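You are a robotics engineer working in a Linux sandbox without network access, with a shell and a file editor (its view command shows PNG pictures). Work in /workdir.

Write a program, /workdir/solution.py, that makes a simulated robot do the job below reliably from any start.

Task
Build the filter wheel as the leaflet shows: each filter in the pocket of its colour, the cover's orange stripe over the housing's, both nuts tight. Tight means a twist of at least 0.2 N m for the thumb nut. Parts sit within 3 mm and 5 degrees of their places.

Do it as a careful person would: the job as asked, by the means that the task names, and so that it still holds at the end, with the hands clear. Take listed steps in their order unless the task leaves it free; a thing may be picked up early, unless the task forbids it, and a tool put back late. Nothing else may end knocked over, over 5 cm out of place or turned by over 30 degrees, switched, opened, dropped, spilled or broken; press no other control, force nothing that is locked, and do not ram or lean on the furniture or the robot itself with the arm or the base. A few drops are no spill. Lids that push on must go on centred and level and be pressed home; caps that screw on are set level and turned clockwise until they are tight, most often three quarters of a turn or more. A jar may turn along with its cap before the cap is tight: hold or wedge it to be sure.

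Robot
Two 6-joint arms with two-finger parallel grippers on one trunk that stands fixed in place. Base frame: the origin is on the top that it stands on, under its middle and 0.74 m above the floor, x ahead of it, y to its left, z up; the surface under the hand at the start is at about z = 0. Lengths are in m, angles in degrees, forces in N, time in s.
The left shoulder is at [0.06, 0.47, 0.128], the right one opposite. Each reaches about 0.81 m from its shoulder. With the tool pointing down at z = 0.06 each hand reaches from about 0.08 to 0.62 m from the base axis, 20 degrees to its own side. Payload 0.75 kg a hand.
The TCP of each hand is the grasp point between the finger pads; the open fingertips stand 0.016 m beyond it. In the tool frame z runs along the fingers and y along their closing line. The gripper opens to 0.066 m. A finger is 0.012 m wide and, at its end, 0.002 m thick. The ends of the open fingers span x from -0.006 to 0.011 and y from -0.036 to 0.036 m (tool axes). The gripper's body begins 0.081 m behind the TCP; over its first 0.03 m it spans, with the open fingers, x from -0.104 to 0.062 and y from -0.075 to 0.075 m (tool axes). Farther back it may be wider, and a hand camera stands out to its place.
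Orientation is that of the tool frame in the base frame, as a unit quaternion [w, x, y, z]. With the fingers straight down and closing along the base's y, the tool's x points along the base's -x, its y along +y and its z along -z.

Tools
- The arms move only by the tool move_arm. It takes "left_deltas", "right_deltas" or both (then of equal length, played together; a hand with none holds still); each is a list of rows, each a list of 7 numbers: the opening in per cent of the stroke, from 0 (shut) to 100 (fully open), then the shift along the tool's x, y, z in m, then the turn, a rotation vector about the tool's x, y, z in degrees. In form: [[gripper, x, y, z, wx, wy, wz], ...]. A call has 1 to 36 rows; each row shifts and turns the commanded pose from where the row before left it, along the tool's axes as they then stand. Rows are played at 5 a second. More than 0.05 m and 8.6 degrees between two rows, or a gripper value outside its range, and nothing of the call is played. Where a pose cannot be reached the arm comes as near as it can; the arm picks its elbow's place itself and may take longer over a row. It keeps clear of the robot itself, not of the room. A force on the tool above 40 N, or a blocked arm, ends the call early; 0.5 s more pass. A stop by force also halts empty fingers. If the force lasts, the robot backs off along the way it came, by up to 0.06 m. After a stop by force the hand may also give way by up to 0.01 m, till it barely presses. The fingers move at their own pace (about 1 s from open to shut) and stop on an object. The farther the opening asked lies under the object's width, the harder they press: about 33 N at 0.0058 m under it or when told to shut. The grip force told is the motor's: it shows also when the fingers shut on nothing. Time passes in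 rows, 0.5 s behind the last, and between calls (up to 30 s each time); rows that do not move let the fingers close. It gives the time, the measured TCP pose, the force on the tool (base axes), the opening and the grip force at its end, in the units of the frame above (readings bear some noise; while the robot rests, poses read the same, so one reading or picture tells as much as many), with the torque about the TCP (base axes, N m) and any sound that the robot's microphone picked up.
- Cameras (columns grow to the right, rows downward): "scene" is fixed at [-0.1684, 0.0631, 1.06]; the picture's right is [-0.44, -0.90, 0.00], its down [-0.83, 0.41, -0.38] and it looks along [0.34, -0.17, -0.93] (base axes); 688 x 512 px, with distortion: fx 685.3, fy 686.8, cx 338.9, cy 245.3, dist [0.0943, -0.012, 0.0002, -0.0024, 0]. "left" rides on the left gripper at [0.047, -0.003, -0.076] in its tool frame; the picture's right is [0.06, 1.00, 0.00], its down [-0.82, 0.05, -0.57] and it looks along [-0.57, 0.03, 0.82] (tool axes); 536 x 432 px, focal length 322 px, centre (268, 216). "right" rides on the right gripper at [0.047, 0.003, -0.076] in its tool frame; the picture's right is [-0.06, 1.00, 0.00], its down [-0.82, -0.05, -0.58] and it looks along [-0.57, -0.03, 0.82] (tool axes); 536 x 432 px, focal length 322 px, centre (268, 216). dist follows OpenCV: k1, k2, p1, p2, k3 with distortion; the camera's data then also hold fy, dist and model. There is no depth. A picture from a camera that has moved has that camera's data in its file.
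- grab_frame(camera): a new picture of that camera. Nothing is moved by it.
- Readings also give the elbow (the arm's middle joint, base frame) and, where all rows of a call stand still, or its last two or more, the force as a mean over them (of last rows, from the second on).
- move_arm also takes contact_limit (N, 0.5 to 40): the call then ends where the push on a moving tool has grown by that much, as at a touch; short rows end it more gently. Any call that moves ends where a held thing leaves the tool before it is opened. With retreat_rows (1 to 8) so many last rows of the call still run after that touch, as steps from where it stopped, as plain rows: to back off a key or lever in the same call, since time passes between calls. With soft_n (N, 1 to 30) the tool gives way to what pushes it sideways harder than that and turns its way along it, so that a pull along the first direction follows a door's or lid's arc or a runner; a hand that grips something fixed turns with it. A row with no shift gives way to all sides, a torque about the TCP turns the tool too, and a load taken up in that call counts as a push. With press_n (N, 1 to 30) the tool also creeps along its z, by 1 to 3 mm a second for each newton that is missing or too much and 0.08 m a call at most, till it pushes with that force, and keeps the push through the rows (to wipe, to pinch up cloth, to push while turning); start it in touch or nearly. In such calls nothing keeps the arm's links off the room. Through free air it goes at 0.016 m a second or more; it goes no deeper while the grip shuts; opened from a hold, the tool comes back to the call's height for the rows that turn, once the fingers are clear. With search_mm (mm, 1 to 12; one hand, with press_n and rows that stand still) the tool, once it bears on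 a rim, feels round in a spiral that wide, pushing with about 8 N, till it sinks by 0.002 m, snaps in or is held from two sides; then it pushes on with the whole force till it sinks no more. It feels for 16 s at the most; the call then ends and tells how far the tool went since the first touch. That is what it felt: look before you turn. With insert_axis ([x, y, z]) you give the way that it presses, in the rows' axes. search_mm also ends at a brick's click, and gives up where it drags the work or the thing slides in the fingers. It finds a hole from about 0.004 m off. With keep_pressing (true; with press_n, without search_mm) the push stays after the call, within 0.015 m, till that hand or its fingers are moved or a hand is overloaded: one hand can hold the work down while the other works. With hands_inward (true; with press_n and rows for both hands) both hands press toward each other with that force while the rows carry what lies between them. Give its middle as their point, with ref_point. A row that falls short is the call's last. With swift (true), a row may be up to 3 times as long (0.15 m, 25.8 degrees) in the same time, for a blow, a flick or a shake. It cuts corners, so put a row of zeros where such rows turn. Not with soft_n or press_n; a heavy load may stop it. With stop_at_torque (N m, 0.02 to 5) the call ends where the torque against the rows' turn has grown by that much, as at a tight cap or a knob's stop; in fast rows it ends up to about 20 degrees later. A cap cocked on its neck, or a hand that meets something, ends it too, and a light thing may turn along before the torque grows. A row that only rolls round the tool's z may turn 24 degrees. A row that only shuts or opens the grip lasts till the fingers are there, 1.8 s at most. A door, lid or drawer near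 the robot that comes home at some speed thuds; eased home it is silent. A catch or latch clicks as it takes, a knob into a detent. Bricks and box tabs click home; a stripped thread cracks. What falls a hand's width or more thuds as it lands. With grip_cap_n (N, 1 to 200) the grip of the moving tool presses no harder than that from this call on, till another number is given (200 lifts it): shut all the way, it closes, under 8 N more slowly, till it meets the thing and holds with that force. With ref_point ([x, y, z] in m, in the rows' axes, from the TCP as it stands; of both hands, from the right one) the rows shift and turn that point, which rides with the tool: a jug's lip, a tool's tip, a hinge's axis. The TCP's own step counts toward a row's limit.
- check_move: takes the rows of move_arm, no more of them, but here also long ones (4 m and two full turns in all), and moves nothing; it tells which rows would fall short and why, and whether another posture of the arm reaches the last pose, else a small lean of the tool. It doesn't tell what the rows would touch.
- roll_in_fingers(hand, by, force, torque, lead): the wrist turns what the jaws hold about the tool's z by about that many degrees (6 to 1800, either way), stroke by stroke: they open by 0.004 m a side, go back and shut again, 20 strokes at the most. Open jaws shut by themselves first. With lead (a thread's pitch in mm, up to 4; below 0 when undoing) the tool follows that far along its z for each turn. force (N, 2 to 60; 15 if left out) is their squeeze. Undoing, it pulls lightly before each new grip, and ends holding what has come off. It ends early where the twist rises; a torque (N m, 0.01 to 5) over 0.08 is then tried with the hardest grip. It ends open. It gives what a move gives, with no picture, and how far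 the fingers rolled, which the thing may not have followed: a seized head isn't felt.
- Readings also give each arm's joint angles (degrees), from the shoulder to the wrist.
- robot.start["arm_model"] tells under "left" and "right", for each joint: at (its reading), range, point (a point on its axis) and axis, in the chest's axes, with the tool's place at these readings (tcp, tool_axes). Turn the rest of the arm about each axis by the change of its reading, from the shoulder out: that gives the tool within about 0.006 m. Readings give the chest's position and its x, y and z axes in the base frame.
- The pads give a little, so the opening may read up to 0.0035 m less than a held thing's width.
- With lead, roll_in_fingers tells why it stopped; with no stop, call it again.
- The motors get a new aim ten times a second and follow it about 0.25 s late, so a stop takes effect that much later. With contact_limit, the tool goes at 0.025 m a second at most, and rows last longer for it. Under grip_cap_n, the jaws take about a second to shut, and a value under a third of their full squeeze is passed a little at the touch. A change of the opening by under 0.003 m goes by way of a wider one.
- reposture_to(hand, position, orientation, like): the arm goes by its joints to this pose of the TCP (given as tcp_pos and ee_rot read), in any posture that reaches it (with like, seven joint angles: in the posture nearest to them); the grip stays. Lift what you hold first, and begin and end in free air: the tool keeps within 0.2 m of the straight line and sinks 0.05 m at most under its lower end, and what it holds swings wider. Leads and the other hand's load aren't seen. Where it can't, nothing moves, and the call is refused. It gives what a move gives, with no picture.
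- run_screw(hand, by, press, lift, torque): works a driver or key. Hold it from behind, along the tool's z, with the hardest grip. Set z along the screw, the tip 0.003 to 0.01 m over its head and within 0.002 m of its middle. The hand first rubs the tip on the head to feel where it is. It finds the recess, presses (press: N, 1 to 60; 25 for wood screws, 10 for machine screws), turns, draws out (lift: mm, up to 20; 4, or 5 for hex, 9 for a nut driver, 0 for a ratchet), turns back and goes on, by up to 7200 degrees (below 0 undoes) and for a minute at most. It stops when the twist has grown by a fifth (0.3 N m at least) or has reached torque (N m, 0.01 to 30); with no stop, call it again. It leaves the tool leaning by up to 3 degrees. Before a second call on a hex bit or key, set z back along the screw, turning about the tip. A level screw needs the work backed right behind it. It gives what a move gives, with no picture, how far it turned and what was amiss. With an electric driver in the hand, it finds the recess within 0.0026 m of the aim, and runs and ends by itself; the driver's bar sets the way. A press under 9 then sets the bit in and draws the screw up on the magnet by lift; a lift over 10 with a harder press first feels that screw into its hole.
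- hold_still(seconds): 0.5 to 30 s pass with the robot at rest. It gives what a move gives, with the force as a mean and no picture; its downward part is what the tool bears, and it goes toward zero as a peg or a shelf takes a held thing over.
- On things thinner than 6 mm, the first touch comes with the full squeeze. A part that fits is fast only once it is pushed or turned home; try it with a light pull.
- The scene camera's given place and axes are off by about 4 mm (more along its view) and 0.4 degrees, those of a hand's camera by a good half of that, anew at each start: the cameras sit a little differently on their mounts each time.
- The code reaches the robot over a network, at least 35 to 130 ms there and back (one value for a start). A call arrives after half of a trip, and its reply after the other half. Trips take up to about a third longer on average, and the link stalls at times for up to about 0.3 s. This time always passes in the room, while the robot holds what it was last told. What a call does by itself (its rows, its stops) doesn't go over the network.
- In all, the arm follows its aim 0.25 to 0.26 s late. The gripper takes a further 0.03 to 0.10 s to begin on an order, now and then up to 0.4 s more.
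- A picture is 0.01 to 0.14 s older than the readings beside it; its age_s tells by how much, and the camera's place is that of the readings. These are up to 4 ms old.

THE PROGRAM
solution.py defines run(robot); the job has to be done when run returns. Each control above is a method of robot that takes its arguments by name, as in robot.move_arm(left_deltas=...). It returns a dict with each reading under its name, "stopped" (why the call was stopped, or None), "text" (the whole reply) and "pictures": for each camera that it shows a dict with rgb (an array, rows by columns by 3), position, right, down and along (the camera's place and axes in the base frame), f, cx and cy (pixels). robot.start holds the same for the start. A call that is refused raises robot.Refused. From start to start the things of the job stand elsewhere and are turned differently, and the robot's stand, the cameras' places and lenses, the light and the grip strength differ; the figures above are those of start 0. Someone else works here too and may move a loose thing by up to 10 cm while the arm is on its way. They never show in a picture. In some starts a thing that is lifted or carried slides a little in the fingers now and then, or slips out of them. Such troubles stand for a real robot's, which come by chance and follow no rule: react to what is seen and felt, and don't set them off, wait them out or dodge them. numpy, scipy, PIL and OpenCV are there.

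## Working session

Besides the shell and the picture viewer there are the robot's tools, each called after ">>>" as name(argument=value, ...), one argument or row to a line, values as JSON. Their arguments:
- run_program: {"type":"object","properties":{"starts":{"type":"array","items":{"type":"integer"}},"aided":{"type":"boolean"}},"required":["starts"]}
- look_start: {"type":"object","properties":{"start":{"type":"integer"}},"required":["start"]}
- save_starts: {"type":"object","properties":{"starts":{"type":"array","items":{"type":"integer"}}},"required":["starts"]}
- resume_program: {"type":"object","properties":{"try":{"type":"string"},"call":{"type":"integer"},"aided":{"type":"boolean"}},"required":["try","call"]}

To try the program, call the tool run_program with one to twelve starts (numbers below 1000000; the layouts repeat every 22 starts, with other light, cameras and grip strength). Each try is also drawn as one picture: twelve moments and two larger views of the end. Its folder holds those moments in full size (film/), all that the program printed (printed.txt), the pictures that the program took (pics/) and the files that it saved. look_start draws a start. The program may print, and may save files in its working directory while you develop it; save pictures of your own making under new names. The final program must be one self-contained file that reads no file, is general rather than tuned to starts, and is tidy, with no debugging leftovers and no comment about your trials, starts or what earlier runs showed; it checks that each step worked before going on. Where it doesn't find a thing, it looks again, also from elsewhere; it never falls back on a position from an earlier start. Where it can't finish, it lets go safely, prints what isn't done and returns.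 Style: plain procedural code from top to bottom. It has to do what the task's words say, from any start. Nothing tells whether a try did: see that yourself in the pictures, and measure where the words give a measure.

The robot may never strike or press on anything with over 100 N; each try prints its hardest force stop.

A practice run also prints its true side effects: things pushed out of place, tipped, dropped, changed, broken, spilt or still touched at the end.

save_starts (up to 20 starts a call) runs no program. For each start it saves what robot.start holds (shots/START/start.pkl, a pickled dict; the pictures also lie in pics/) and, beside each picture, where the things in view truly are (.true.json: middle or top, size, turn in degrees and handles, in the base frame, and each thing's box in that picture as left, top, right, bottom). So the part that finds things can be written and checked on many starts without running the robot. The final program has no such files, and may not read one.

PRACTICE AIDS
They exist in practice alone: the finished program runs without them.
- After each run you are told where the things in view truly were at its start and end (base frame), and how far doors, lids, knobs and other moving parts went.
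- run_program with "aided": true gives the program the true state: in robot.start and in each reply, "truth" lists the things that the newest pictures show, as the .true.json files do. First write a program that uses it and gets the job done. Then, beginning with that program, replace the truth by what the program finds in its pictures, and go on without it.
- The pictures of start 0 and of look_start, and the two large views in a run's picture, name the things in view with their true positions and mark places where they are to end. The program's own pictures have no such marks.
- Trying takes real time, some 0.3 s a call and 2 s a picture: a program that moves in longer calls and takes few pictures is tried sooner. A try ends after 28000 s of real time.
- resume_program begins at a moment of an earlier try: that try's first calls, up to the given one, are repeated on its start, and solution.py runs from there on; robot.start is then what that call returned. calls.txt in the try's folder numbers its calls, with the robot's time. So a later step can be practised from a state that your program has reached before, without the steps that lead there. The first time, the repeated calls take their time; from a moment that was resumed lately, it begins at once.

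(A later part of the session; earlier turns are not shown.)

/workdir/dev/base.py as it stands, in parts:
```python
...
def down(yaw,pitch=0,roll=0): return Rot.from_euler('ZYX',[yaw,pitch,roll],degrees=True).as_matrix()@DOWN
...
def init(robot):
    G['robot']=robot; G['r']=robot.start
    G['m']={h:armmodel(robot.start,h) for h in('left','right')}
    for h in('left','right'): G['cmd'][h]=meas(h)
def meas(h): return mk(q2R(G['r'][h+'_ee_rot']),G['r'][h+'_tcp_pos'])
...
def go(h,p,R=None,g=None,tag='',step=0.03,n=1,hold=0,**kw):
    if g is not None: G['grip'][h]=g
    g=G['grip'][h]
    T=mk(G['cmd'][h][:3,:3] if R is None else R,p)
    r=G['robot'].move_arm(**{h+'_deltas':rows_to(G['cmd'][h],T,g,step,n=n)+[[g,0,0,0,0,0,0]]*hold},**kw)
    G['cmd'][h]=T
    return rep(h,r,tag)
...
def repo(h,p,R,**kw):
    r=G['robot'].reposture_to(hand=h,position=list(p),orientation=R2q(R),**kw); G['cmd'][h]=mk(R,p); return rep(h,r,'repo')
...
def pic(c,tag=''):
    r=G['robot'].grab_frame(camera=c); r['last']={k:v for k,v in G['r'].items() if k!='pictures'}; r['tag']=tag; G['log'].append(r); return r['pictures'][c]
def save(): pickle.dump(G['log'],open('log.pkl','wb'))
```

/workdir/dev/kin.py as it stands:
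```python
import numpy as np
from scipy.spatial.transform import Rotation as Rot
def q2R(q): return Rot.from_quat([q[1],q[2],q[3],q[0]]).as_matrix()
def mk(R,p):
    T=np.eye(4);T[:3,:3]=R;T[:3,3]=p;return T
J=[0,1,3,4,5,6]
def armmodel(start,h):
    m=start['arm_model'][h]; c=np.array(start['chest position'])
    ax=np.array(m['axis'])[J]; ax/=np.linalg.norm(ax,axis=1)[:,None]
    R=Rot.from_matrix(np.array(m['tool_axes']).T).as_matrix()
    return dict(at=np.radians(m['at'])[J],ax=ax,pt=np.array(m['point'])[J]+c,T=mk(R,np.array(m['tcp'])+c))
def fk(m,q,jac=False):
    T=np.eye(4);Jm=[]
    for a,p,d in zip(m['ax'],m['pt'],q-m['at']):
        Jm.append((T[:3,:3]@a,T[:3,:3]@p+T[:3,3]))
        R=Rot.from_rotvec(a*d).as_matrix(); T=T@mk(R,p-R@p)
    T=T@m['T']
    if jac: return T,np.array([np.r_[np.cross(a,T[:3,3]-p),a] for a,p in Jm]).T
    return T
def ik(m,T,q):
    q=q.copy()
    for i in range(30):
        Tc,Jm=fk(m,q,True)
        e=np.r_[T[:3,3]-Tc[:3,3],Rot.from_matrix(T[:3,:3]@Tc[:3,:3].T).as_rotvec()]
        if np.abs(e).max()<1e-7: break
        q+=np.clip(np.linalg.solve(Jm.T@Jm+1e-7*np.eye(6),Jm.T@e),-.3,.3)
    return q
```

View /workdir/view/a.png

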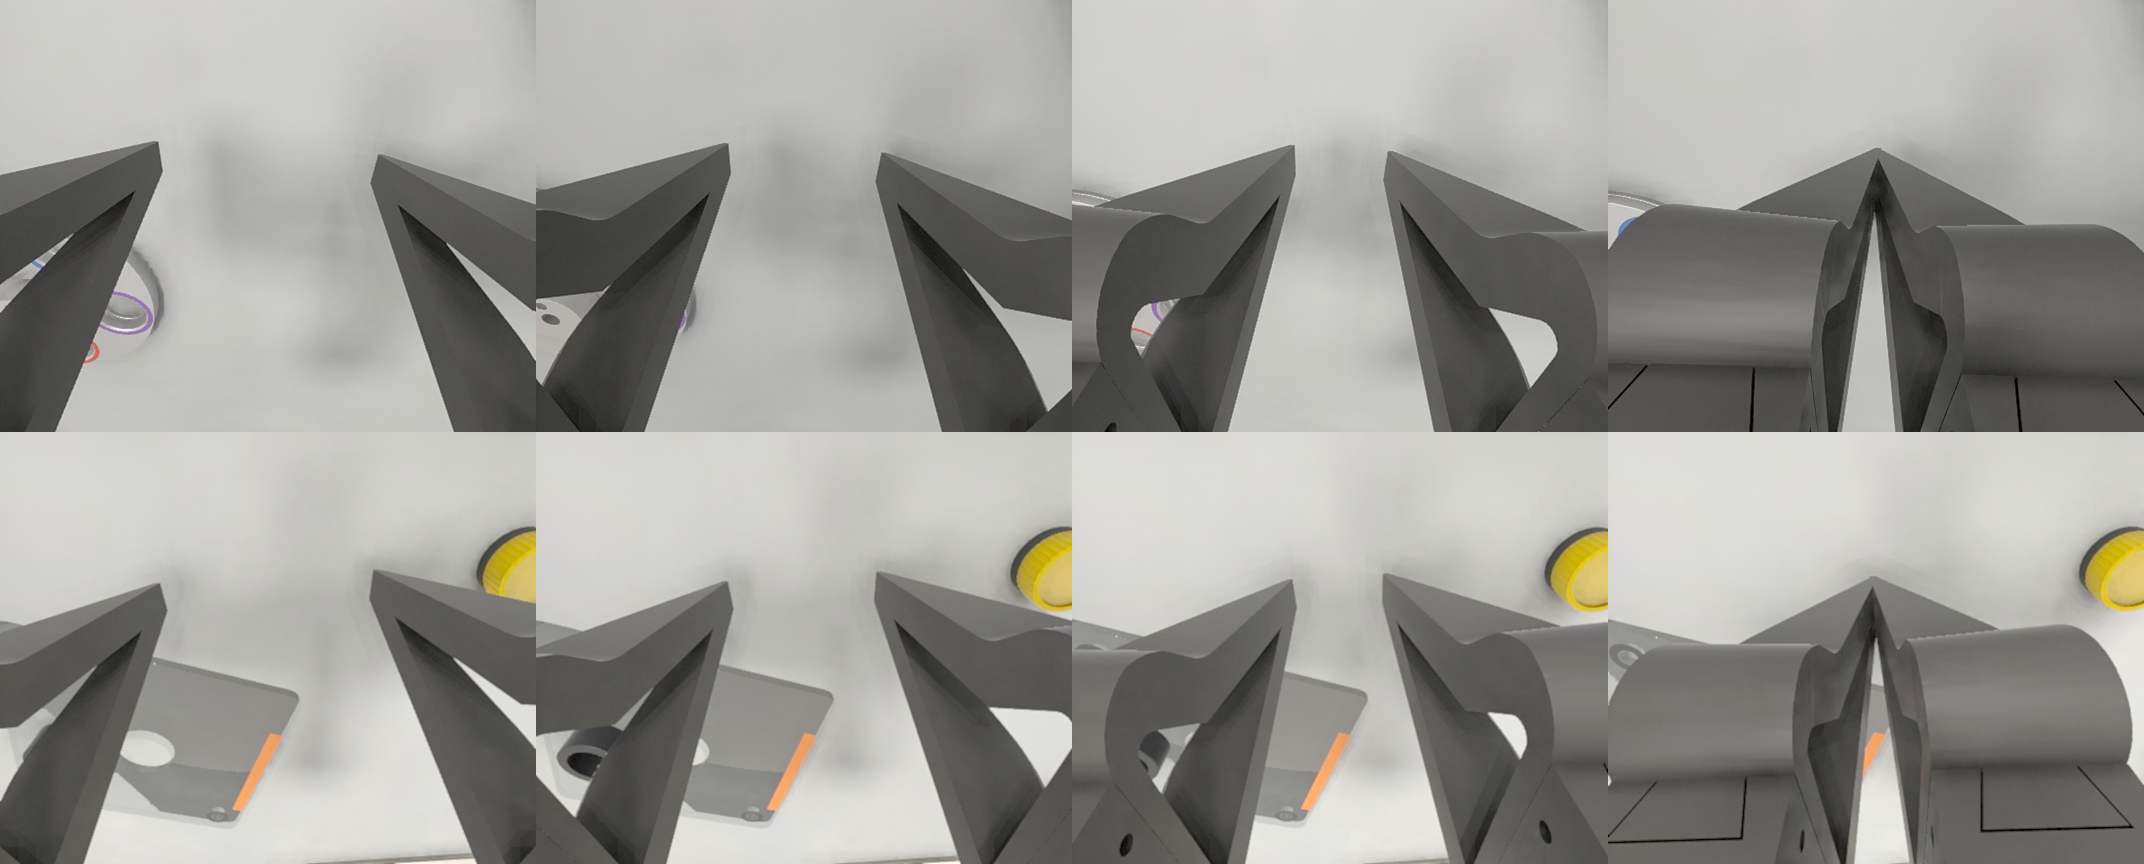

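```bash
cd /workdir/dev; cat > vis.py <<'EOF'
import numpy as np, cv2
from scipy.spatial.transform import Rotation as Rot
from kin import mk,q2R
GREY=np.array([1.,1,1])/3
def inv(T): return mk(T[:3,:3].T,-T[:3,:3].T@T[:3,3])
def ap(T,P): return P@T[:3,:3].T+T[:3,3]
def campose(p): return mk(Rot.from_matrix(np.array([p['right'],p['down'],p['along']]).T).as_matrix(),p['position'])
def mkview(p):
    return dict(img=p['rgb'].astype(np.float32),f=np.array([p['f'],p.get('fy',p['f'])]),c=np.array([p['cx'],p['cy']])-0.5,dist=np.array(p.get('dist',np.zeros(5)),float),T=campose(p),free=np.ones(p['rgb'].shape[:2],np.uint8))
def proj(v,P):
    x=P[...,:2]/np.maximum(P[...,2:],1e-3); k1,k2,p1,p2,k3=v['dist']
    if k1 or k2:
        r2=np.minimum((x**2).sum(-1,keepdims=True),1.5); a,b=x[...,:1],x[...,1:]
        x=x*(1+r2*(k1+r2*(k2+r2*k3)))+np.concatenate([2*p1*a*b+p2*(r2+2*a*a),p1*(r2+2*b*b)+2*p2*a*b],-1)
    return x*v['f']+v['c']
def rays(v,uv):
    K=np.array([[v['f'][0],0,v['c'][0]],[0,v['f'][1],v['c'][1]],[0,0,1]])
    x=cv2.undistortPoints(np.array(uv,float).reshape(-1,1,2),K,v['dist']).reshape(-1,2)
    return np.c_[x,np.ones(len(x))]
# edge rows: point(3) tangent(3) outward(3) colour step(3) id(1)
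def edges(P,t,o,w,k=0):
    P=np.atleast_2d(P);n=len(P)
    return np.c_[P,np.broadcast_to(t,(n,3)),np.broadcast_to(o,(n,3)),np.broadcast_to(w,(n,3)),np.full(n,k)]
def circle(x,y,z,r,w,n,k=0,a0=0,a1=2*np.pi):
    a=a0+(np.arange(n)+.5)/n*(a1-a0); o=np.c_[np.cos(a),np.sin(a),0*a]
    return edges(o*r+[x,y,z],np.c_[-o[:,1],o[:,0],0*a],o,w,k)
def line(a,b,o,w,n,k=0,m=0.):
    a=np.array(a,float);b=np.array(b,float);s=m+(1-2*m)*(np.arange(n)+.5)/n
    return edges(a+s[:,None]*(b-a),(b-a)/np.linalg.norm(b-a),o,w,k)
def flanks(x,y,z0,z1,r,eye,w,n,k=0):
    d=eye[:2]-[x,y];L=np.linalg.norm(d);b=np.arccos(min(r/L,1));out=[]
    for s in(-1,1):
        a=np.arctan2(d[1],d[0])+s*b;o=np.array([np.cos(a),np.sin(a),0])
        out.append(line(o*r+[x,y,z0],o*r+[x,y,z1],o,w,n,k))
    return np.vstack(out)
def image_edges(v,X,E):
    P=ap(X,E[:,:3]);uv=proj(v,P)
    t=proj(v,P+1e-4*E[:,3:6]@X[:3,:3].T)-uv;t/=np.linalg.norm(t,axis=1)[:,None]+1e-12
    n=np.c_[t[:,1],-t[:,0]]
    o=proj(v,P+1e-4*E[:,6:9]@X[:3,:3].T)-uv
    n*=np.where((n*o).sum(1)<0,-1,1)[:,None]
    return uv,n,P[:,2]
def isfree(v,uv,m=3):
    H,W=v['free'].shape;u=np.round(uv).astype(int)
    ok=(u[:,0]>=m)&(u[:,0]<W-m)&(u[:,1]>=m)&(u[:,1]<H-m)
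    ok[ok]=v['free'][u[ok,1],u[ok,0]]>0
    return ok
def search(v,uv,n,w,reach):
    s=np.arange(-reach-1.5,reach+1.51,.5);t=np.c_[-n[:,1],n[:,0]];prof=0
    for k in(-1.,0,1.):
        xy=(uv[:,None]+s[None,:,None]*n[:,None]+k*t[:,None]).astype(np.float32)
        prof=prof+cv2.remap(v['img'],xy[...,0],xy[...,1],cv2.INTER_LINEAR,borderMode=cv2.BORDER_REPLICATE)/3
    g=(prof[:,4:]-prof[:,:-4]+prof[:,3:-1]-prof[:,1:-3])/3;s=s[2:-2]
    sc=np.where(np.abs(w).sum(1)[:,None]>0,(g*w[:,None]).sum(2),np.sqrt((g**2).mean(2)))
    peak=(sc[:,1:-1]>=sc[:,:-2])&(sc[:,1:-1]>sc[:,2:])
    i=np.argmax(np.where(peak,np.sqrt(np.maximum(sc[:,1:-1],0))*np.exp(-.5*(s[1:-1]/reach)**2),-1),1)+1
    r=np.arange(len(uv));a,b,c=sc[r,i-1],sc[r,i],sc[r,i+1]
    d=s[i]+.25*np.clip((a-c)/np.minimum(a-2*b+c,-1e-6),-1,1)
    return d,np.where(peak[r,i-1],b,0)
def match(v,X,E,reach,thr=2.5):
    uv,n,z=image_edges(v,X,E);ok=isfree(v,uv)&(z>.02);idx=np.nonzero(ok)[0]
    if len(idx)==0: return idx,uv[idx],n[idx],np.zeros(0),0
    d,g=search(v,uv[idx],n[idx],E[idx,9:12],reach);tgt=uv[idx]+d[:,None]*n[idx]
    ok=(g>thr)&isfree(v,tgt)
    return idx[ok],tgt[ok],n[idx][ok],np.minimum(g[ok]/10,1),len(idx)
def nudge(d): return mk(Rot.from_rotvec(d[3:]).as_matrix(),d[:3])
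def diff(A,B):
    D=inv(A)@B; return np.r_[D[:3,3],Rot.from_matrix(D[:3,:3]).as_rotvec()]
def fit(v,X,model,sig=(.05,.05,.05,.2,.2,.2),reaches=(8,5,3,2,2),X0=None):
    X0=X if X0 is None else X0;Wp=np.diag(1/np.array(sig)**2)
    for reach in reaches:
        E=model(inv(X)[:3,3]);E=E[E[:,12]>=0]
        idx,tgt,n,wt,seen=match(v,X,E,reach)
        if len(idx)<8: return X,dict(n=0,seen=seen,share=0,rms=9,cov=np.linalg.inv(Wp),E=E,idx=idx,res=np.zeros(len(idx)))
        P=E[idx,:3]
        for it in range(4):
            uv=proj(v,ap(X,P));res=((tgt-uv)*n).sum(1)
            Jm=np.stack([((proj(v,ap(X@nudge(d),P))-uv)*n).sum(1)/1e-6 for d in np.eye(6)*1e-6],1)
            w=wt/(1+(res/(.2*reach))**2)/.5**2
            A=Jm.T@(Jm*w[:,None])+Wp
            X=X@nudge(np.linalg.solve(A,Jm.T@(w*res)-Wp@diff(X0,X)))
    res=((tgt-proj(v,ap(X,P)))*n).sum(1);good=np.abs(res)<.8
    return X,dict(n=int(good.sum()),seen=seen,share=good.sum()/seen,rms=float(np.sqrt(np.mean(res[good]**2))) if good.any() else 9,cov=np.linalg.inv(A),E=E,idx=idx,res=res)
def coarse(v,X,model,span=40,rolls=(0,),scales=(1,)):
    E=model(inv(X)[:3,3]);E=E[E[:,12]>=0];E=E[::max(1,len(E)//220)]
    if 'grad' not in v:
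        b=cv2.GaussianBlur(v['img'],(0,0),1.5);fr=v['free'][...,None]
        v['grad']=np.concatenate([cv2.Sobel(b,-1,1,0)*fr,cv2.Sobel(b,-1,0,1)*fr],2)/8
    H,W=v['free'].shape;best=(-1,X);G=np.pad(v['grad'],((2*span,2*span),(2*span,2*span),(0,0)))
    for roll in rolls:
      for sc in scales:
        Xr=X@nudge([0,0,0,0,0,np.radians(roll)]);Xr[:3,3]*=sc
        uv,n,z=image_edges(v,Xr,E);S=np.zeros((span+1,span+1))
        for (a,b),m,w,zz in zip(np.round(uv).astype(int),n,E[:,9:12],z):
            if zz>.02 and -span<=a<W+span and -span<=b<H+span and w.any():
                S+=np.clip(G[b+span:b+3*span+1:2,a+span:a+3*span+1:2]@np.r_[m[0]*w,m[1]*w].astype(np.float32),-2,6)
        j,i=np.unravel_index(S.argmax(),S.shape)
        if S[j,i]>best[0]:
            c=uv[isfree(v,uv)].mean(0) if isfree(v,uv).any() else v['c']
            r=rays(v,[c,c+[2*i-span,2*j-span]]);r/=np.linalg.norm(r,axis=1)[:,None]
            best=(S[j,i],nudge(np.r_[0,0,0,np.cross(r[0],r[1])])@Xr)
    return best[1]
def draw(v,X,info,im=None,s=2,gam=.6):
    if im is None: im=cv2.resize((255*(v['img'][...,::-1]/255)**gam*(.75+.25*v['free'][...,None])).astype(np.uint8),None,fx=s,fy=s,interpolation=cv2.INTER_CUBIC)
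    E=info['E'];uv=proj(v,ap(X,E[:,:3]));col=np.tile([255,80,0],(len(E),1))
    col[info['idx']]=np.where(np.abs(info['res'])[:,None]<.8,[0,220,0],[0,0,255])
    for p,c,f in zip(uv,col,isfree(v,uv)):
        if f: cv2.circle(im,tuple(int(a) for a in np.round(((p+.5)*s-.5)*8)),10,c.tolist(),-1,cv2.LINE_AA,3)
    return im
def mount(h):
    s=1 if h=='left' else -1
    return mk(Rot.from_matrix(np.array([[.0583*s,.9983,0],[-.8177,.0478*s,-.5736],[-.5726,.0335*s,.8192]]).T).as_matrix(),[.047,-.003*s,-.076])
EOF
cat > fing2.py <<'EOF'
import pickle
from vis import *
from scipy.optimize import least_squares
np.set_printoptions(precision=3,suppress=True,linewidth=200)
L=pickle.load(open('../runs/005_start0/log.pkl','rb'))
V=[]
for r in L:
    if r['tag']=='fing':
        h=list(r['pictures'])[0]
        if r['last'][h+'_opening']>.01: V.append((mkview(r['pictures'][h]),h,round(r['last'][h+'_opening'],3),0))
for i in range(1,22):
    s=pickle.load(open(f'../shots/{i}/start.pkl','rb'))
    for h in('left','right'): V.append((mkview(s['pictures'][h]),h,.066,i))
def fm(p,op):
    xa,za,xb,zb,cx,cy,dx,dy,ya=p/1000;E=[]
    for s in(-1,1):
        A=np.array([xa,s*(op/2+ya),za]);B=np.array([xb,s*op/2,zb]);C=np.array([cx,s*(op/2+cy),-.02]);D=np.array([dx,s*(op/2+dy),-.02])
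        E+=[line(A,B,[0,-s,0],GREY,10,0,.15),line(A,C,[1,0,0],GREY,16,1,.04),line(B,D,[0,-s,0],GREY,24,2,.04)]
    return np.vstack(E)
p=np.array([5,16,-5,16,12,12,-10,0,0.])
v,h,op,_=V[0]
for uv in [(157,141),(162,171),(55,431),(0,175),(379,154),(371,182),(454,431),(535,204)]:
    d=mount(h)[:3,:3]@rays(v,[uv])[0];o=mount(h)[:3,3];print(uv,1000*(o+d*(np.sign(d[1])*.033-o[1])/d[1]))
pickle.dump(V,open('/tmp/V.pkl','wb'))
EOF
python3 fing2.py
```

```text
(157, 141) [  9.18  -33.     13.217]
(162, 171) [ -0.856 -33.     13.806]
(55, 431) [-11.577 -33.    -53.98 ]
(0, 175) [ 27.605 -33.    -42.644]
(379, 154) [ 8.435 33.    14.375]
(371, 182) [-1.32  33.    14.576]
(454, 431) [-13.756  33.    -51.642]
(535, 204) [ 26.301  33.    -40.888]
```

```bash
cd /workdir/dev; cat > fing3.py <<'EOF'
import pickle
from vis import *
from scipy.optimize import least_squares
np.set_printoptions(precision=2,suppress=True,linewidth=200)
V=pickle.load(open('/tmp/V.pkl','rb'))
def fm(p,op):
    xa,za,xb,zb,cx,cy,dx,dy,ya=p/1000;E=[]
    for s in(-1,1):
        A=np.array([xa,s*(op/2+ya),za]);B=np.array([xb,s*op/2,zb]);C=np.array([cx,s*(op/2+cy),-.02]);D=np.array([dx,s*(op/2+dy),-.04])
        E+=[line(A,B,[0,-s,0],GREY,10,0,.15),line(A,C,[1,0,0],GREY,16,1,.04),line(B,D,[0,-s,0],GREY,24,2,.04)]
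    return np.vstack(E)
p=np.array([8.8,14,-1,14,20,0,-10.5,0,0.])
keys=sorted({(h,i) for v,h,op,i in V});D={k:np.zeros(6) for k in keys}
SIG=np.array([.002]*3+[.004]*3)
for reach in(14,8,4,3,2,2):
    M=[match(v,inv(mount(h)@nudge(D[h,i])),fm(p,op),reach) for v,h,op,i in V]
    def f(x):
        out=[x[9:]*3]
        for (v,h,op,i),(idx,tgt,n,wt,_) in zip(V,M):
            k=keys.index((h,i));d=x[9+6*k:15+6*k]*SIG
            out.append(((tgt-proj(v,ap(inv(mount(h)@nudge(d)),fm(x[:9],op)[idx,:3])))*n).sum(1)*wt/.3)
        out[0]=x[9:]*.5
        return np.concatenate(out)
    from scipy.sparse import lil_matrix
    x0=np.r_[p,np.concatenate([D[k]/SIG for k in keys])]
    S=lil_matrix((len(f(x0)),len(x0)));r=len(x0)-9
    for j in range(r):S[j,9+j]=1
    for (v,h,op,i),m in zip(V,M):
        k=keys.index((h,i));S[r:r+len(m[0]),:9]=1;S[r:r+len(m[0]),9+6*k:15+6*k]=1;r+=len(m[0])
    o=least_squares(f,x0,loss='cauchy',f_scale=reach/2,jac_sparsity=S,max_nfev=25,tr_options=dict(atol=1e-10,btol=1e-10));p=o.x[:9]
    for j,k in enumerate(keys):D[k]=o.x[9+6*j:15+6*j]*SIG
    print(reach,p,np.median(np.abs(o.fun))*.3)
A=np.array([np.r_[mount(k[0])[:3,:3]@D[k][:3]*1000,np.degrees(D[k][3:])] for k in keys]);print(A.mean(0),A.std(0));print(A[[0,1,2,22,23,24]])
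EOF
time python3 fing3.py
```

```text
14 [  9.37  15.92  -0.51  14.78  19.31   6.01 -18.5    4.46   0.34] 0.14825000721116322
8 [  9.75  15.56  -0.28  14.88  17.76  12.46 -19.91   5.34   0.29] 0.07979495930582647
4 [  9.7   15.79  -0.22  14.78  16.97  15.49 -19.97   5.42   0.4 ] 0.06494311092865372
3 [  9.71  15.78  -0.22  14.77  16.91  15.71 -19.98   5.42   0.4 ] 0.06345862750424221
2 [  9.71  15.79  -0.22  14.77  16.89  15.76 -19.98   5.43   0.4 ] 0.06263783670076588
2 [  9.7   15.79  -0.22  14.77  16.88  15.81 -19.99   5.43   0.41] 0.06252136896720338
[ 0.96 -0.   -0.87 -0.01 -0.01  0.09] [1.6  1.34 2.88 0.13 0.33 0.32]
[[ 1.1  -0.06 -0.31  0.15  0.19 -0.15]
 [ 1.13 -2.49  0.93 -0.07  0.22 -0.18]
 [ 1.15  1.29 -2.74 -0.11  0.26 -0.13]
 [ 1.59  0.58 -3.54 -0.   -0.29  0.25]
 [ 0.73  1.02 -0.61  0.12 -0.01  0.28]
 [ 1.79 -0.55 -0.62 -0.03 -0.31  0.21]]
real	3m8.055s
user	3m7.750s
sys	0m0.401s
```

```bash
cd /workdir/dev; cat > rect.py <<'EOF'
import pickle
from vis import *
def rect(v,z,x0,x1,y0,y1,res):
    xs=np.arange(x1,x0,-res);ys=np.arange(y1,y0,-res)
    P=np.stack(np.broadcast_arrays(xs[:,None],ys[None,:],z),-1)
    uv=proj(v,ap(inv(v['T']),P)).astype(np.float32)
    return cv2.remap(v['img'],uv[...,0],uv[...,1],cv2.INTER_CUBIC)
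if __name__=='__main__':
    ims=[]
    for i in [0,1,4,5,7,13,14,15]:
        s=pickle.load(open(f'../shots/{i}/start.pkl','rb'));v=mkview(s['pictures']['scene'])
        im=rect(v,.035,.14,.39,-.125,.125,.0005)[:500,:500]
        im=(255*(np.clip(im,0,255)[...,::-1]/255)**.6).astype(np.uint8).copy()
        for k in range(0,500,20): cv2.line(im,(k,0),(k,5),(0,0,255));cv2.line(im,(0,k),(5,k),(0,0,255))
        ims.append(im)
    cv2.imwrite('../view/a.png',np.vstack([np.hstack(ims[:4]),np.hstack(ims[4:])]))
EOF
python3 rect.py
```

```text
(no output)
```

View /workdir/view/a.png

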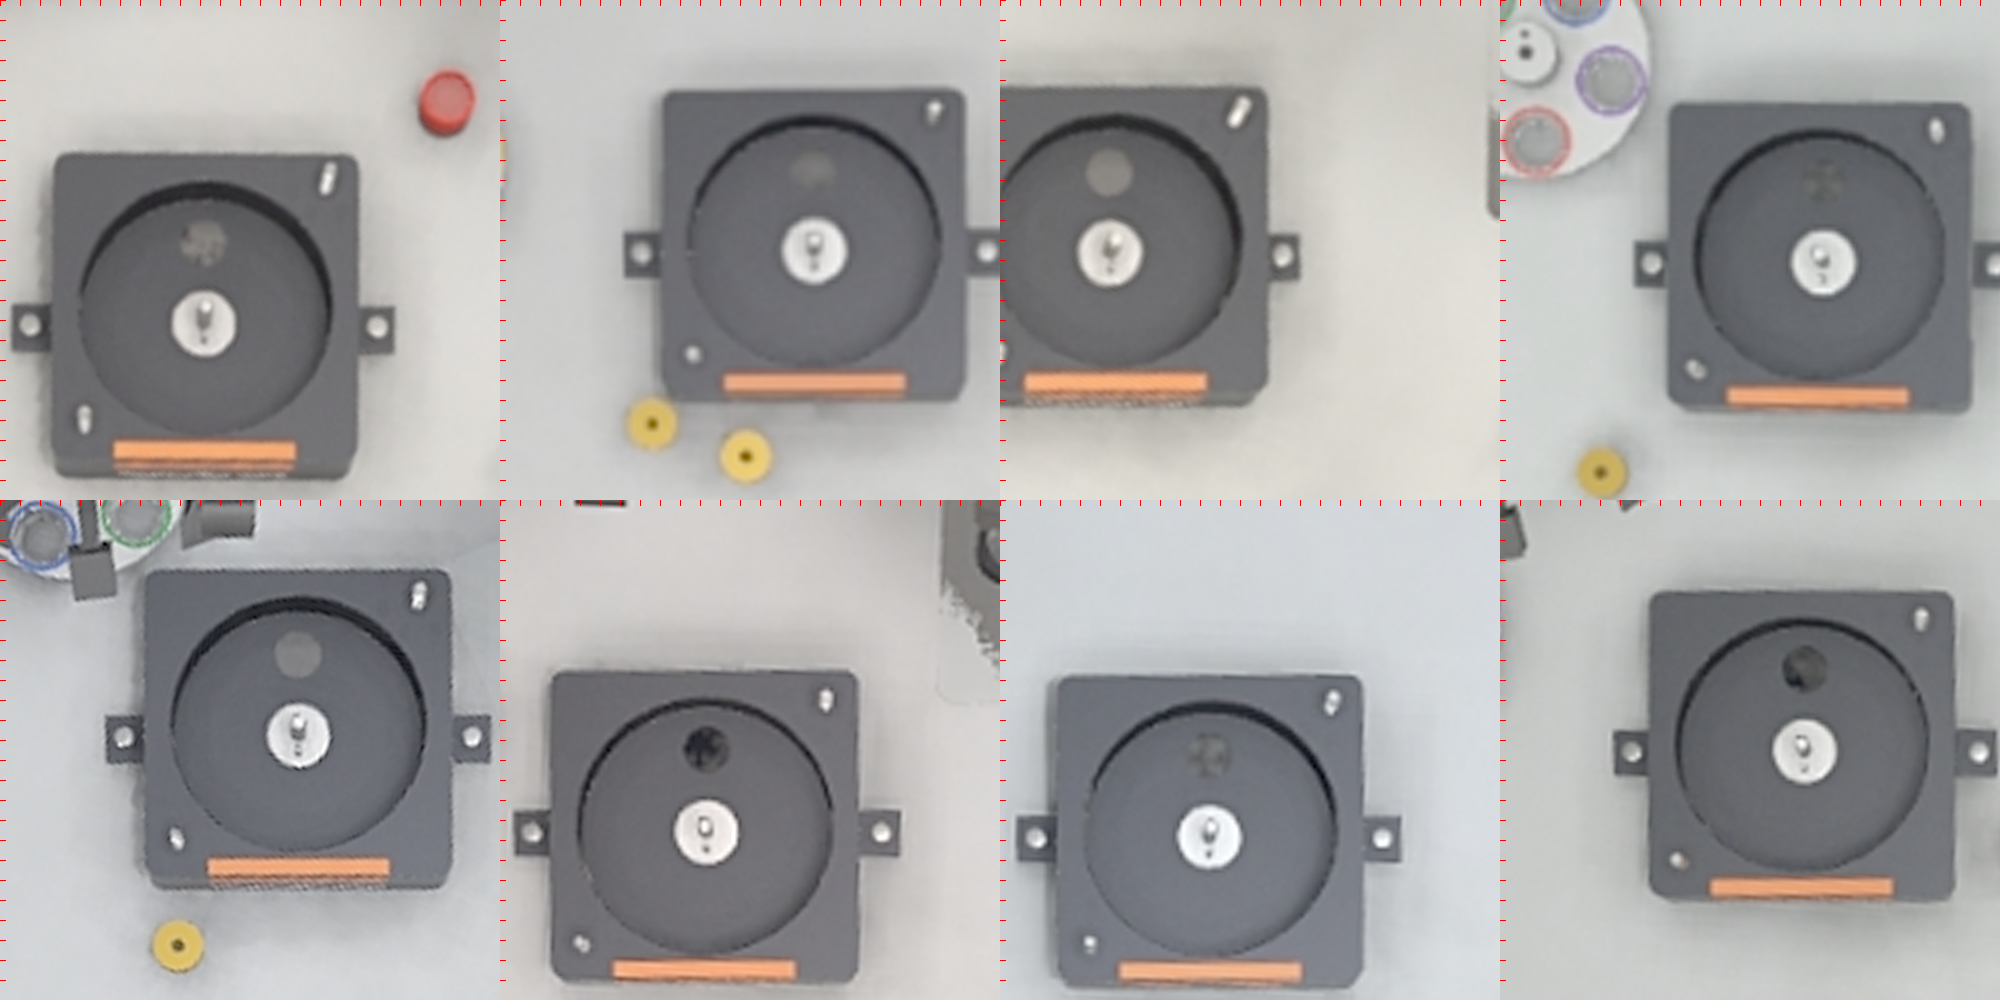

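```bash
cd /workdir/dev; cat >> vis.py <<'EOF'
def finger_points(op,s):
    return np.array([[8.75,s*(op*500+.4),16.6],[-1.2,s*op*500,15.6],[15.9,s*(op*500+15.8),-19.1],[-21,s*(op*500+5.4),-39.1]])/1000
def finger_edges(op):
    E=[]
    for s in(-1,1):
        A,B,C,D=finger_points(op,s)
        E+=[line(A,B,[0,-s,0],GREY,10,0,.15),line(A,C,[1,0,0],GREY,16,1,.04),line(B,D,[0,-s,0],GREY,24,2,.04)]
    return np.vstack(E)
def mask_fingers(v,M,op):
    m=np.zeros_like(v['free'])
    for s in(-1,1):
        A,B,C,D=proj(v,ap(inv(M),finger_points(op,s)))
        far=lambda a,b:a+(b-a)*900/np.linalg.norm(b-a)
        C2=A+(C-A)*min(1,55/max(C[1]-A[1],1))
        cv2.fillPoly(m,[np.int32([A,B,far(B,D),[268+s*900,900],[268+s*900,C2[1]-35],C2] if op<.05 else [A,B,far(B,D),[268+s*900,900],far(A,C)])],1)
    v['free']=v['free']*(1-cv2.dilate(m,cv2.getStructuringElement(cv2.MORPH_ELLIPSE,(9,9))))
def handview(p,h,op):
    v=mkview(p);v['hand']=h;v['op']=op
    X=coarse(v,inv(mount(h)),lambda e:finger_edges(op),span=16)
    X,info=fit(v,inv(mount(h)),lambda e:finger_edges(op),sig=(.002,.002,.003,.004,.004,.004),reaches=(16,10,5,3,2))
    v['M']=inv(X);v['minfo']=info
    mask_fingers(v,v['M'],op)
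    return v
EOF
cat > ba.py <<'EOF'
import pickle
from vis import *
np.set_printoptions(precision=2,suppress=True,linewidth=200)
def bundle(views,Xs,model,P,fixed=(),reaches=(4,3,2,2),prior=3.):
    """model(P,eye)->edges with a fixed count of rows (id<0: hidden)"""
    names=[k for k in P if k not in fixed];P=dict(P);P0=dict(P)
    for reach in reaches:
        M=[]
        for v,X in zip(views,Xs):
            E=model(P,inv(X)[:3,3]);vis=np.nonzero(E[:,12]>=0)[0]
            idx,tgt,n,wt,_=match(v,X,E[vis],reach);M.append((vis[idx],tgt,n,wt))
        for it in range(3):
            k=len(names);A=np.zeros((k+6*len(views),)*2);b=np.zeros(len(A));R=[];I=[]
            A[:k,:k]=np.eye(k)/prior**2;b[:k]=[(P0[q]-P[q])/prior**2 for q in names]
            for j,(v,X,(idx,tgt,n,wt)) in enumerate(zip(views,Xs,M)):
                eye=inv(X)[:3,3];E=model(P,eye)[idx];uv=proj(v,ap(X,E[:,:3]));res=((tgt-uv)*n).sum(1)
                Jm=[((proj(v,ap(X,model({**P,q:P[q]+1e-3},eye)[idx,:3]))-uv)*n).sum(1)/1e-3 for q in names]
                Jm+=[((proj(v,ap(X@nudge(d),E[:,:3]))-uv)*n).sum(1)/1e-6 for d in np.eye(6)*1e-6]
                Jm=np.array(Jm).T;w=wt/(1+(res/(.2*reach))**2)/.5**2;ii=np.r_[:k,k+6*j:k+6*j+6]
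                A[np.ix_(ii,ii)]+=Jm.T@(Jm*w[:,None]);b[ii]+=Jm.T@(w*res);R.append(res);I.append(E[:,12])
                A[ii[k:],ii[k:]]+=1/np.array(v.get('sig',[.02]*3+[.05]*3))**2
                if 'X0' in v: b[ii[k:]]-=diff(v['X0'],X)/np.array(v['sig'])**2
            x=np.linalg.solve(A,b)
            for q,d in zip(names,x):P[q]+=d
            Xs=[X@nudge(x[k+6*j:k+6*j+6]) for j,X in enumerate(Xs)]
    sd=np.sqrt(np.diag(np.linalg.inv(A)))
    print(', '.join(f'{q}={P[q]:.2f}({s:.2f})' for q,s in zip(names,sd)))
    R=np.concatenate(R);I=np.concatenate(I)
    print(' '.join(f'[{int(i)}: n{(I==i).sum()} {np.median(R[I==i]):.2f}/{np.median(np.abs(R[I==i])):.2f}]' for i in np.unique(I)))
    return P,Xs
def load_views(run,tags=None):
    out=[]
    for r in pickle.load(open(f'../runs/{run}/log.pkl','rb')):
        if 'last' in r and r['pictures'] and (tags is None or r['tag'] in tags):
            h=list(r['pictures'])[0]
            if h=='scene': continue
            v=handview(r['pictures'][h],h,r['last'][h+'_opening']);v['last']=r['last'];v['tag']=r['tag'];out.append(v)
    return out
def sheet(ims,out,cols,scale=1):
    ims=[cv2.resize(i,(int(536*scale),int(432*scale)),interpolation=cv2.INTER_AREA) for i in ims]
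    while len(ims)%cols: ims.append(ims[0]*0)
    cv2.imwrite(out,np.vstack([np.hstack(ims[i:i+cols]) for i in range(0,len(ims),cols)]))
EOF
cat > geo_h.py <<'EOF'
from ba import *
ORANGE=np.array([.6,0,-.6])
def hide(E,bad): E=E.copy();E[bad,12]=-1;return E
def hm(P,eye):
    p={k:x/1000 for k,x in P.items()};a,b,H,rc=p['a'],p['b'],p['H'],p['rc'];E=[]
    for z,k in((H,0),(0,1)):
        O=[line([s*a,-b+rc,z],[s*a,b-rc,z],[s,0,0],GREY,30,k) for s in(-1,1)]+[line([-a+rc,s*b,z],[a-rc,s*b,z],[0,s,0],GREY,30,k) for s in(-1,1)]
        O+=[circle(sx*(a-rc),sy*(b-rc),z,rc,GREY,4,k+2,i*np.pi/2,(i+1)*np.pi/2) for i,(sx,sy) in enumerate([(1,1),(-1,1),(-1,-1),(1,-1)])]
        O=np.vstack(O);facing=((eye-O[:,:3])*O[:,6:9]).sum(1)>0
        E.append(hide(O,(facing if z else ~facing)|((np.abs(O[:,0])<.016)&(z==0))))
    C=circle(0,0,H,p['R'],GREY,90,4);E.append(hide(C,((eye-C[:,:3])*C[:,6:9]).sum(1)>-.02))
    C=circle(0,0,p['zf'],p['R'],-GREY,90,5);E.append(hide(C,((eye-C[:,:3])*C[:,6:9]).sum(1)>-.02))
    C=circle(0,0,p['zw'],p['rw'],-GREY,40,6);fac=((eye-C[:,:3])*C[:,6:9]).sum(1)>0;E.append(hide(C,fac))
    C=circle(0,0,p['zf'],p['rw'],-GREY,40,7);E.append(hide(C,~fac))
    s0,s1,w=p['s0'],p['s1'],p['sw']
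    E+=[line([s0,-w,H],[s0,w,H],[-1,0,0],-ORANGE,24,8),line([s1,-w,H],[s1,w,H],[1,0,0],-ORANGE,24,9)]+[line([s0,s*w,H],[s1,s*w,H],[0,s,0],-ORANGE,3,10,.15) for s in(-1,1)]
    for i in '12': E.append(flanks(p['x'+i],p['y'+i],H+.002,H+.018,p['rs'],eye,-GREY,8,10+int(i)))
    E.append(flanks(0,0,p['zw']+.002,p['zw']+.02,p['rsh'],eye,[0,0,0],8,13))
    E=np.vstack(E)
    d=eye-E[:,:3];t=(H-E[:,2])/d[:,2];q=E[:,:2]+d[:,:2]*t[:,None]
    return hide(E,np.isin(E[:,12],(5,6,7,13))&(np.linalg.norm(q,axis=1)>p['R']-.001))
PH=dict(a=77,b=76,H=34,rc=7,R=63,zf=8,zw=10,rw=16,s0=-73,s1=-64,sw=45,x1=62,y1=-61,x2=-52,y2=61,rs=3,rsh=4)
if __name__=='__main__':
    V=load_views('005_start0',['housing'])
    W=mk(np.eye(3),[.232,.022,0]);Xs=[];ims=[]
    for v in V:
        m=lambda e:hm(PH,e)
        X=coarse(v,inv(v['T'])@W,m,span=50,rolls=(-4,-2,0,2,4),scales=(.95,1,1.05))
        X,info=fit(v,X,m,sig=(.01,.01,.01,.05,.05,.05),reaches=(10,8,5,3,2));Xs.append(X);ims.append(draw(v,X,info))
        d=diff(W,v['T']@X);print(v['hand'],info['n'],info['seen'],round(info['rms'],2),d[:3]*1000,np.degrees(d[3:]),diff(mount(v['hand']),v['M'])[:3]*1000)
    sheet(ims,'../view/a.png',4,.95)
    pickle.dump((V,Xs),open('/tmp/VH.pkl','wb'))
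EOF
time python3 geo_h.py
```

```text
left 22 53 0.41 [  5.71  14.66 -18.58] [ 0.89 -1.02  0.91] [-0.12 -0.54  0.84]
left 28 60 0.34 [-0.5   3.51 -4.75] [-4.67 -4.71 -1.77] [-0.15 -0.55  0.82]
left 72 114 0.3 [-1.94  2.9  -0.37] [ 1.55 -2.43 -1.42] [-0.01 -0.56  0.82]
left 86 105 0.34 [-1.61  3.07  0.91] [ 3.62 -1.72 -0.68] [-0.05 -0.57  0.85]
left 98 140 0.34 [-1.87  2.27  3.18] [ 2.57 -1.49 -0.87] [-0.02 -0.56  0.84]
left 96 160 0.3 [-3.41  2.36  3.45] [ 1.94 -1.82 -0.54] [-0.07 -0.55  0.81]
left 96 152 0.24 [-2.44  5.14 -2.93] [ 5.57 -0.13  0.27] [ 0.06 -0.67  0.88]
left 136 243 0.35 [-3.54  4.78  0.25] [ 2.76  1.01 -0.57] [ 0.02 -0.61  0.86]
right 13 45 0.45 [ -3.38 -13.74 -11.05] [-3.6   0.08  2.5 ] [ 0.48  0.98 -2.7 ]
right 22 59 0.46 [ -6.   -11.86 -10.38] [-4.77  2.11 -1.02] [ 0.59  1.01 -2.73]
right 70 115 0.32 [-7.63 -9.68 -3.5 ] [-0.99  0.02  1.67] [ 0.48  1.08 -2.77]
right 93 116 0.23 [-7.58 -8.07 -5.18] [3.25 2.8  3.51] [ 0.54  0.99 -2.68]
right 128 209 0.33 [-7.77 -7.99 -2.84] [0.67 3.44 2.96] [ 0.54  1.1  -2.75]
right 103 249 0.38 [-7.75 -6.84 -2.59] [-1.22  2.46  2.7 ] [ 0.31  0.93 -2.68]
right 86 119 0.26 [-10.41 -10.22  -3.17] [1.29 1.24 2.46] [ 0.6   0.97 -2.73]
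right 99 147 0.37 [-12.78  -8.64  -1.82] [1.21 1.27 2.15] [ 0.53  1.01 -2.7 ]
real	0m9.638s
user	0m8.708s
sys	0m1.002s
```

View /workdir/view/a.png

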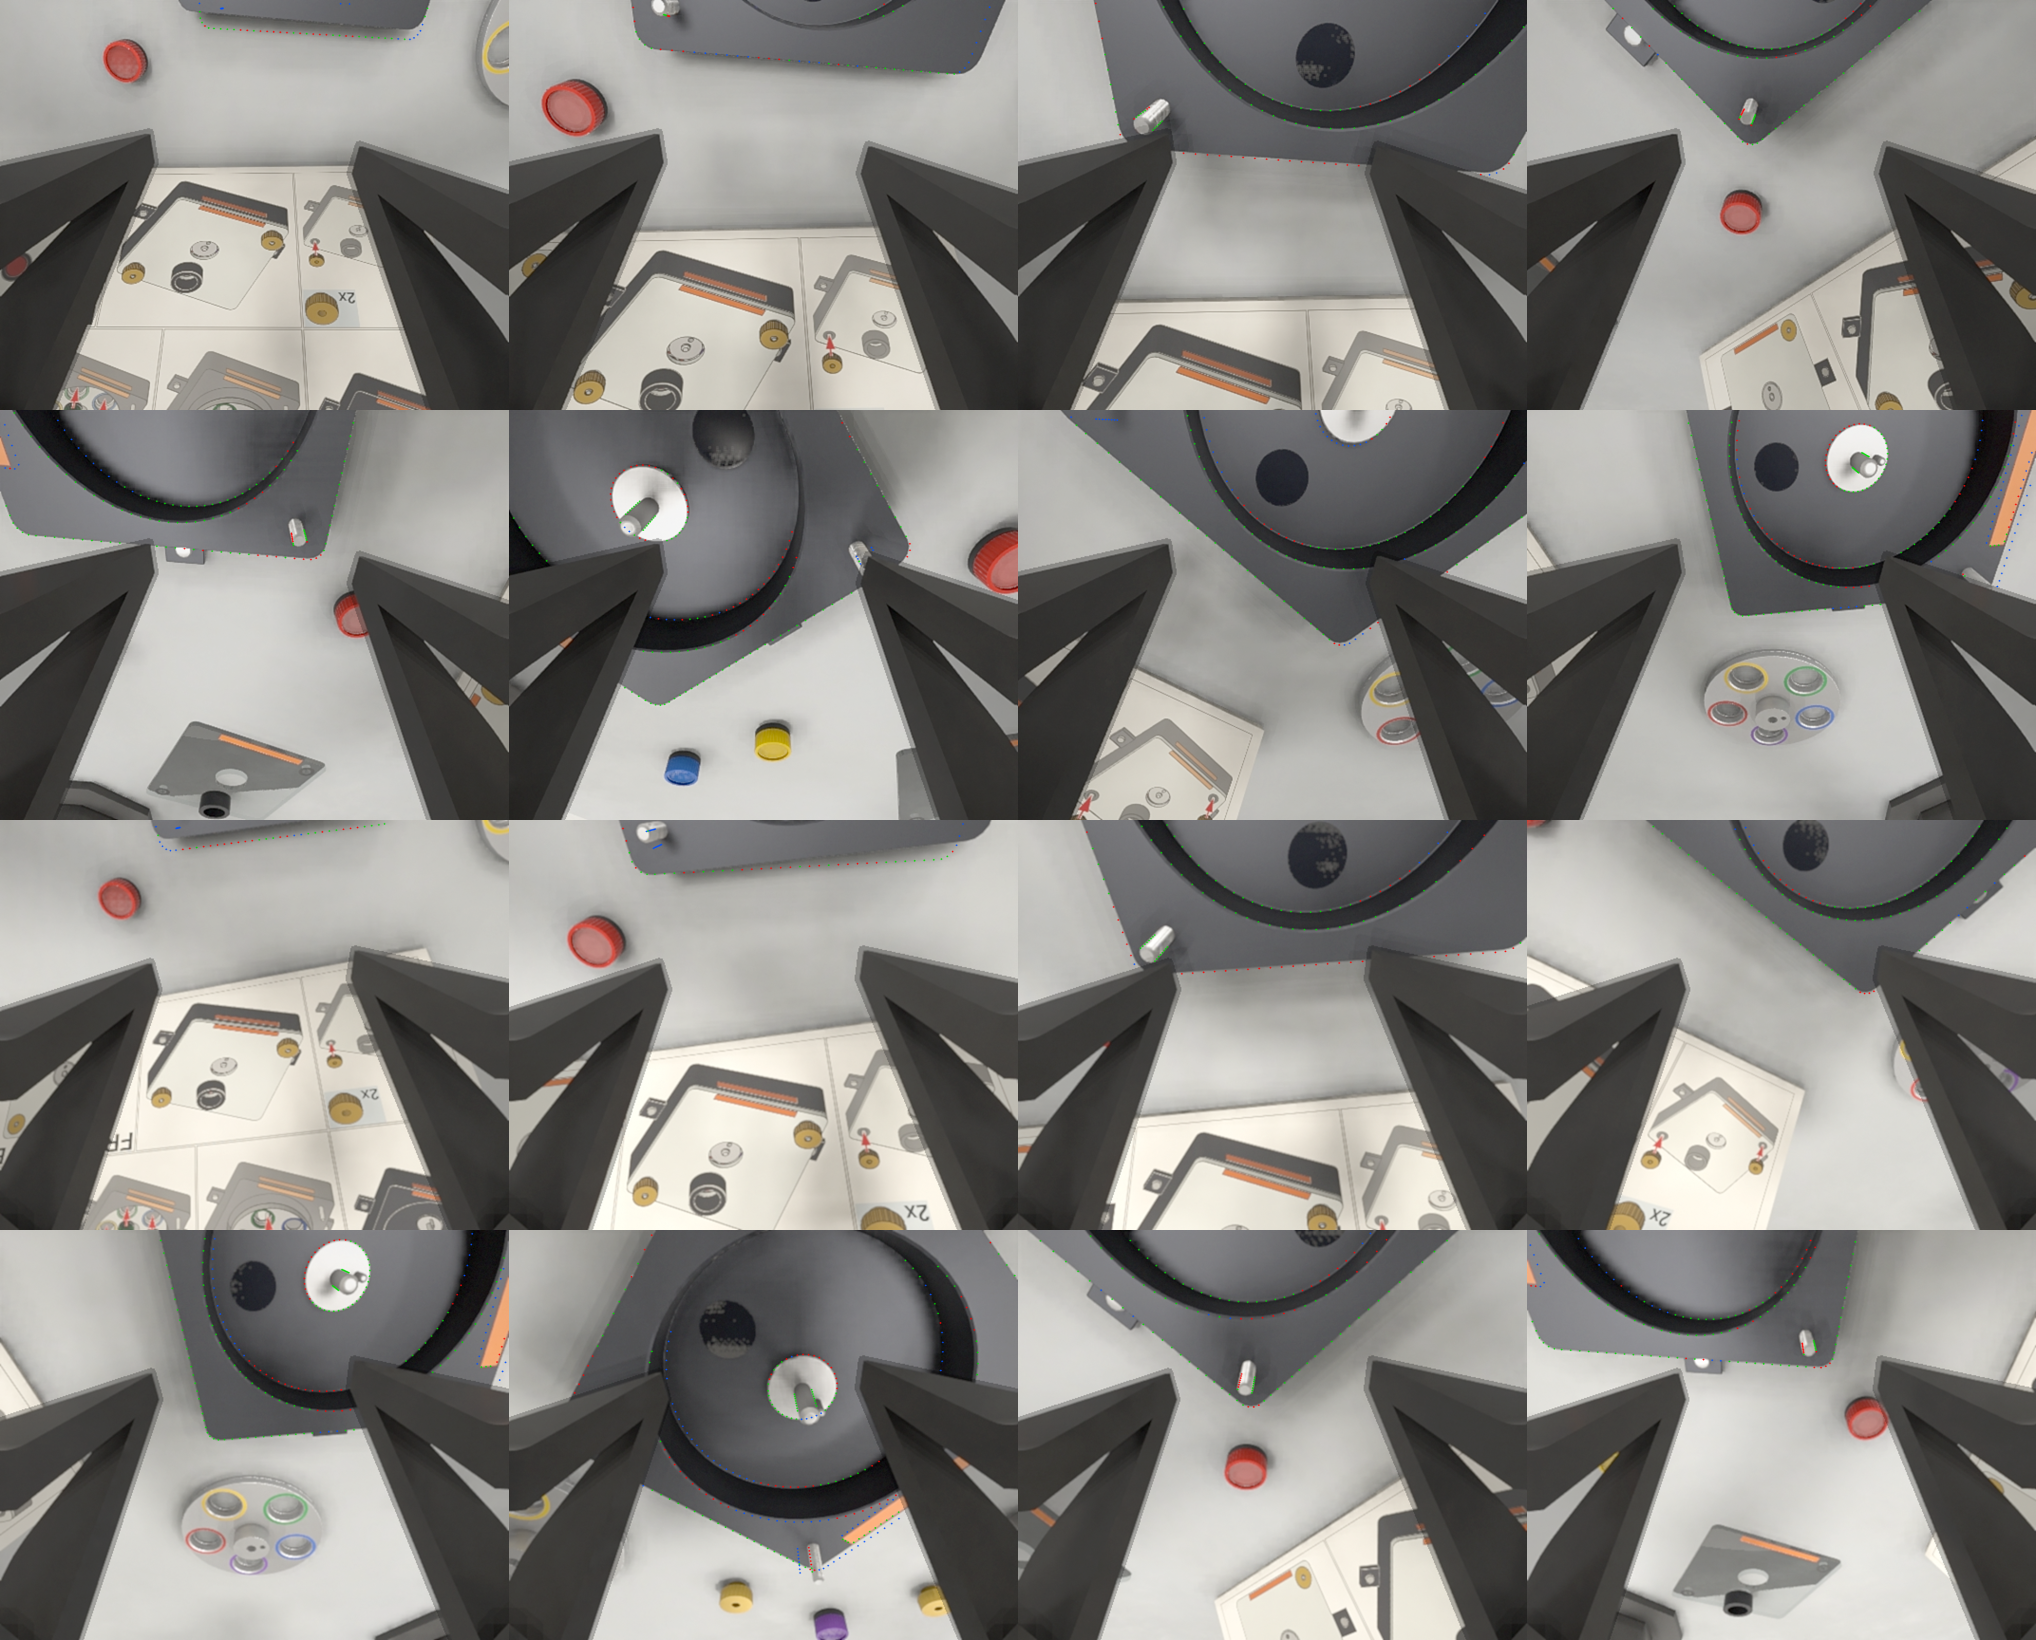

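```bash
cd /workdir; cat > solution.py <<'EOF'
import sys; sys.path.insert(0,'/workdir/dev')
from base import *
def look(h,tgt,yaw,dist,pitch,tag,ang=15):
    R=down(yaw,pitch); ray=np.array([-np.sin(np.radians(ang)),0,np.cos(np.radians(ang))])
    p=np.array(tgt)-R@(ray*dist+[0.047,0,-0.076])
    p[2]+=0.01
    r=go(h,p,R,hold=2,tag=tag)
    if 'reach' in r['text']: repo(h,meas(h)[:3,3],meas(h)[:3,:3])
    pic(h,tag)
def run(robot):
    init(robot)
    t={x['name']:x['centre'] for x in robot.start['truth']}
    H=[0.232,0.022,0.03]
    h='left'
    repo(h,[0.22,0.05,0.2],down(0))
    for yaw,d,p in [(0,.27,0),(0,.2,0),(-30,.25,-20),(-70,.2,-25),(-110,.24,0),(-130,.19,-10),(-50,.17,0),(30,.22,0),(70,.2,0),(100,.22,5)]:
        look(h,H,yaw,d,p,'housing')
    for yaw in (100,50,0,-50,-100):
        go(h,[0.232,0.022,0.14],down(yaw),hold=3); pic(h,'roll')
    for yaw,d,p in [(0,.2,0),(0,.15,-20),(-70,.17,0),(60,.16,-30)]:
        look(h,t['filter disc'],yaw,d,p,'disc')
    for yaw,d,p,a in [(0,.13,0,22),(-60,.13,-30,25),(-100,.13,-10,22)]:
        look(h,[0.145,0.182,0.01],yaw,d,p,'nut',a)
    go(h,[0.1,0.2,0.12],down(-90))
    for yaw,d,p,a in [(-90,.13,0,22),(-60,.13,-30,25)]:
        look(h,t['purple filter'],yaw,d,p,'purple',a)
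    go(h,[0.25,0.33,0.2],down(0))
    h='right'
    repo(h,[0.22,-0.05,0.2],down(0))
    for yaw,d,p in [(0,.25,0),(60,.2,-25),(120,.2,0),(-40,.2,0)]:
        look(h,H,yaw,d,p,'housing')
    for yaw in (-100,-50,0,50,100):
        go(h,[0.232,0.022,0.14],down(yaw),hold=3); pic(h,'roll')
    for yaw,d,p in [(90,.25,10),(60,.18,-10),(0,.24,0),(0,.17,-25),(-60,.2,0),(-100,.17,0),(-30,.14,0)]:
        look(h,t['clear cover'],yaw,d,p,'cover')
    go(h,[0.2,-0.2,0.15],down(0))
    for yaw,d,p,a in [(0,.13,0,22),(60,.13,-30,25),(100,.13,-10,22)]:
        look(h,t['yellow filter'],yaw,d,p,'yellow',a)
    go(h,[0.25,-0.33,0.2],down(0))
    pic('scene')
    save()
EOF
```

```text
(no output)
```

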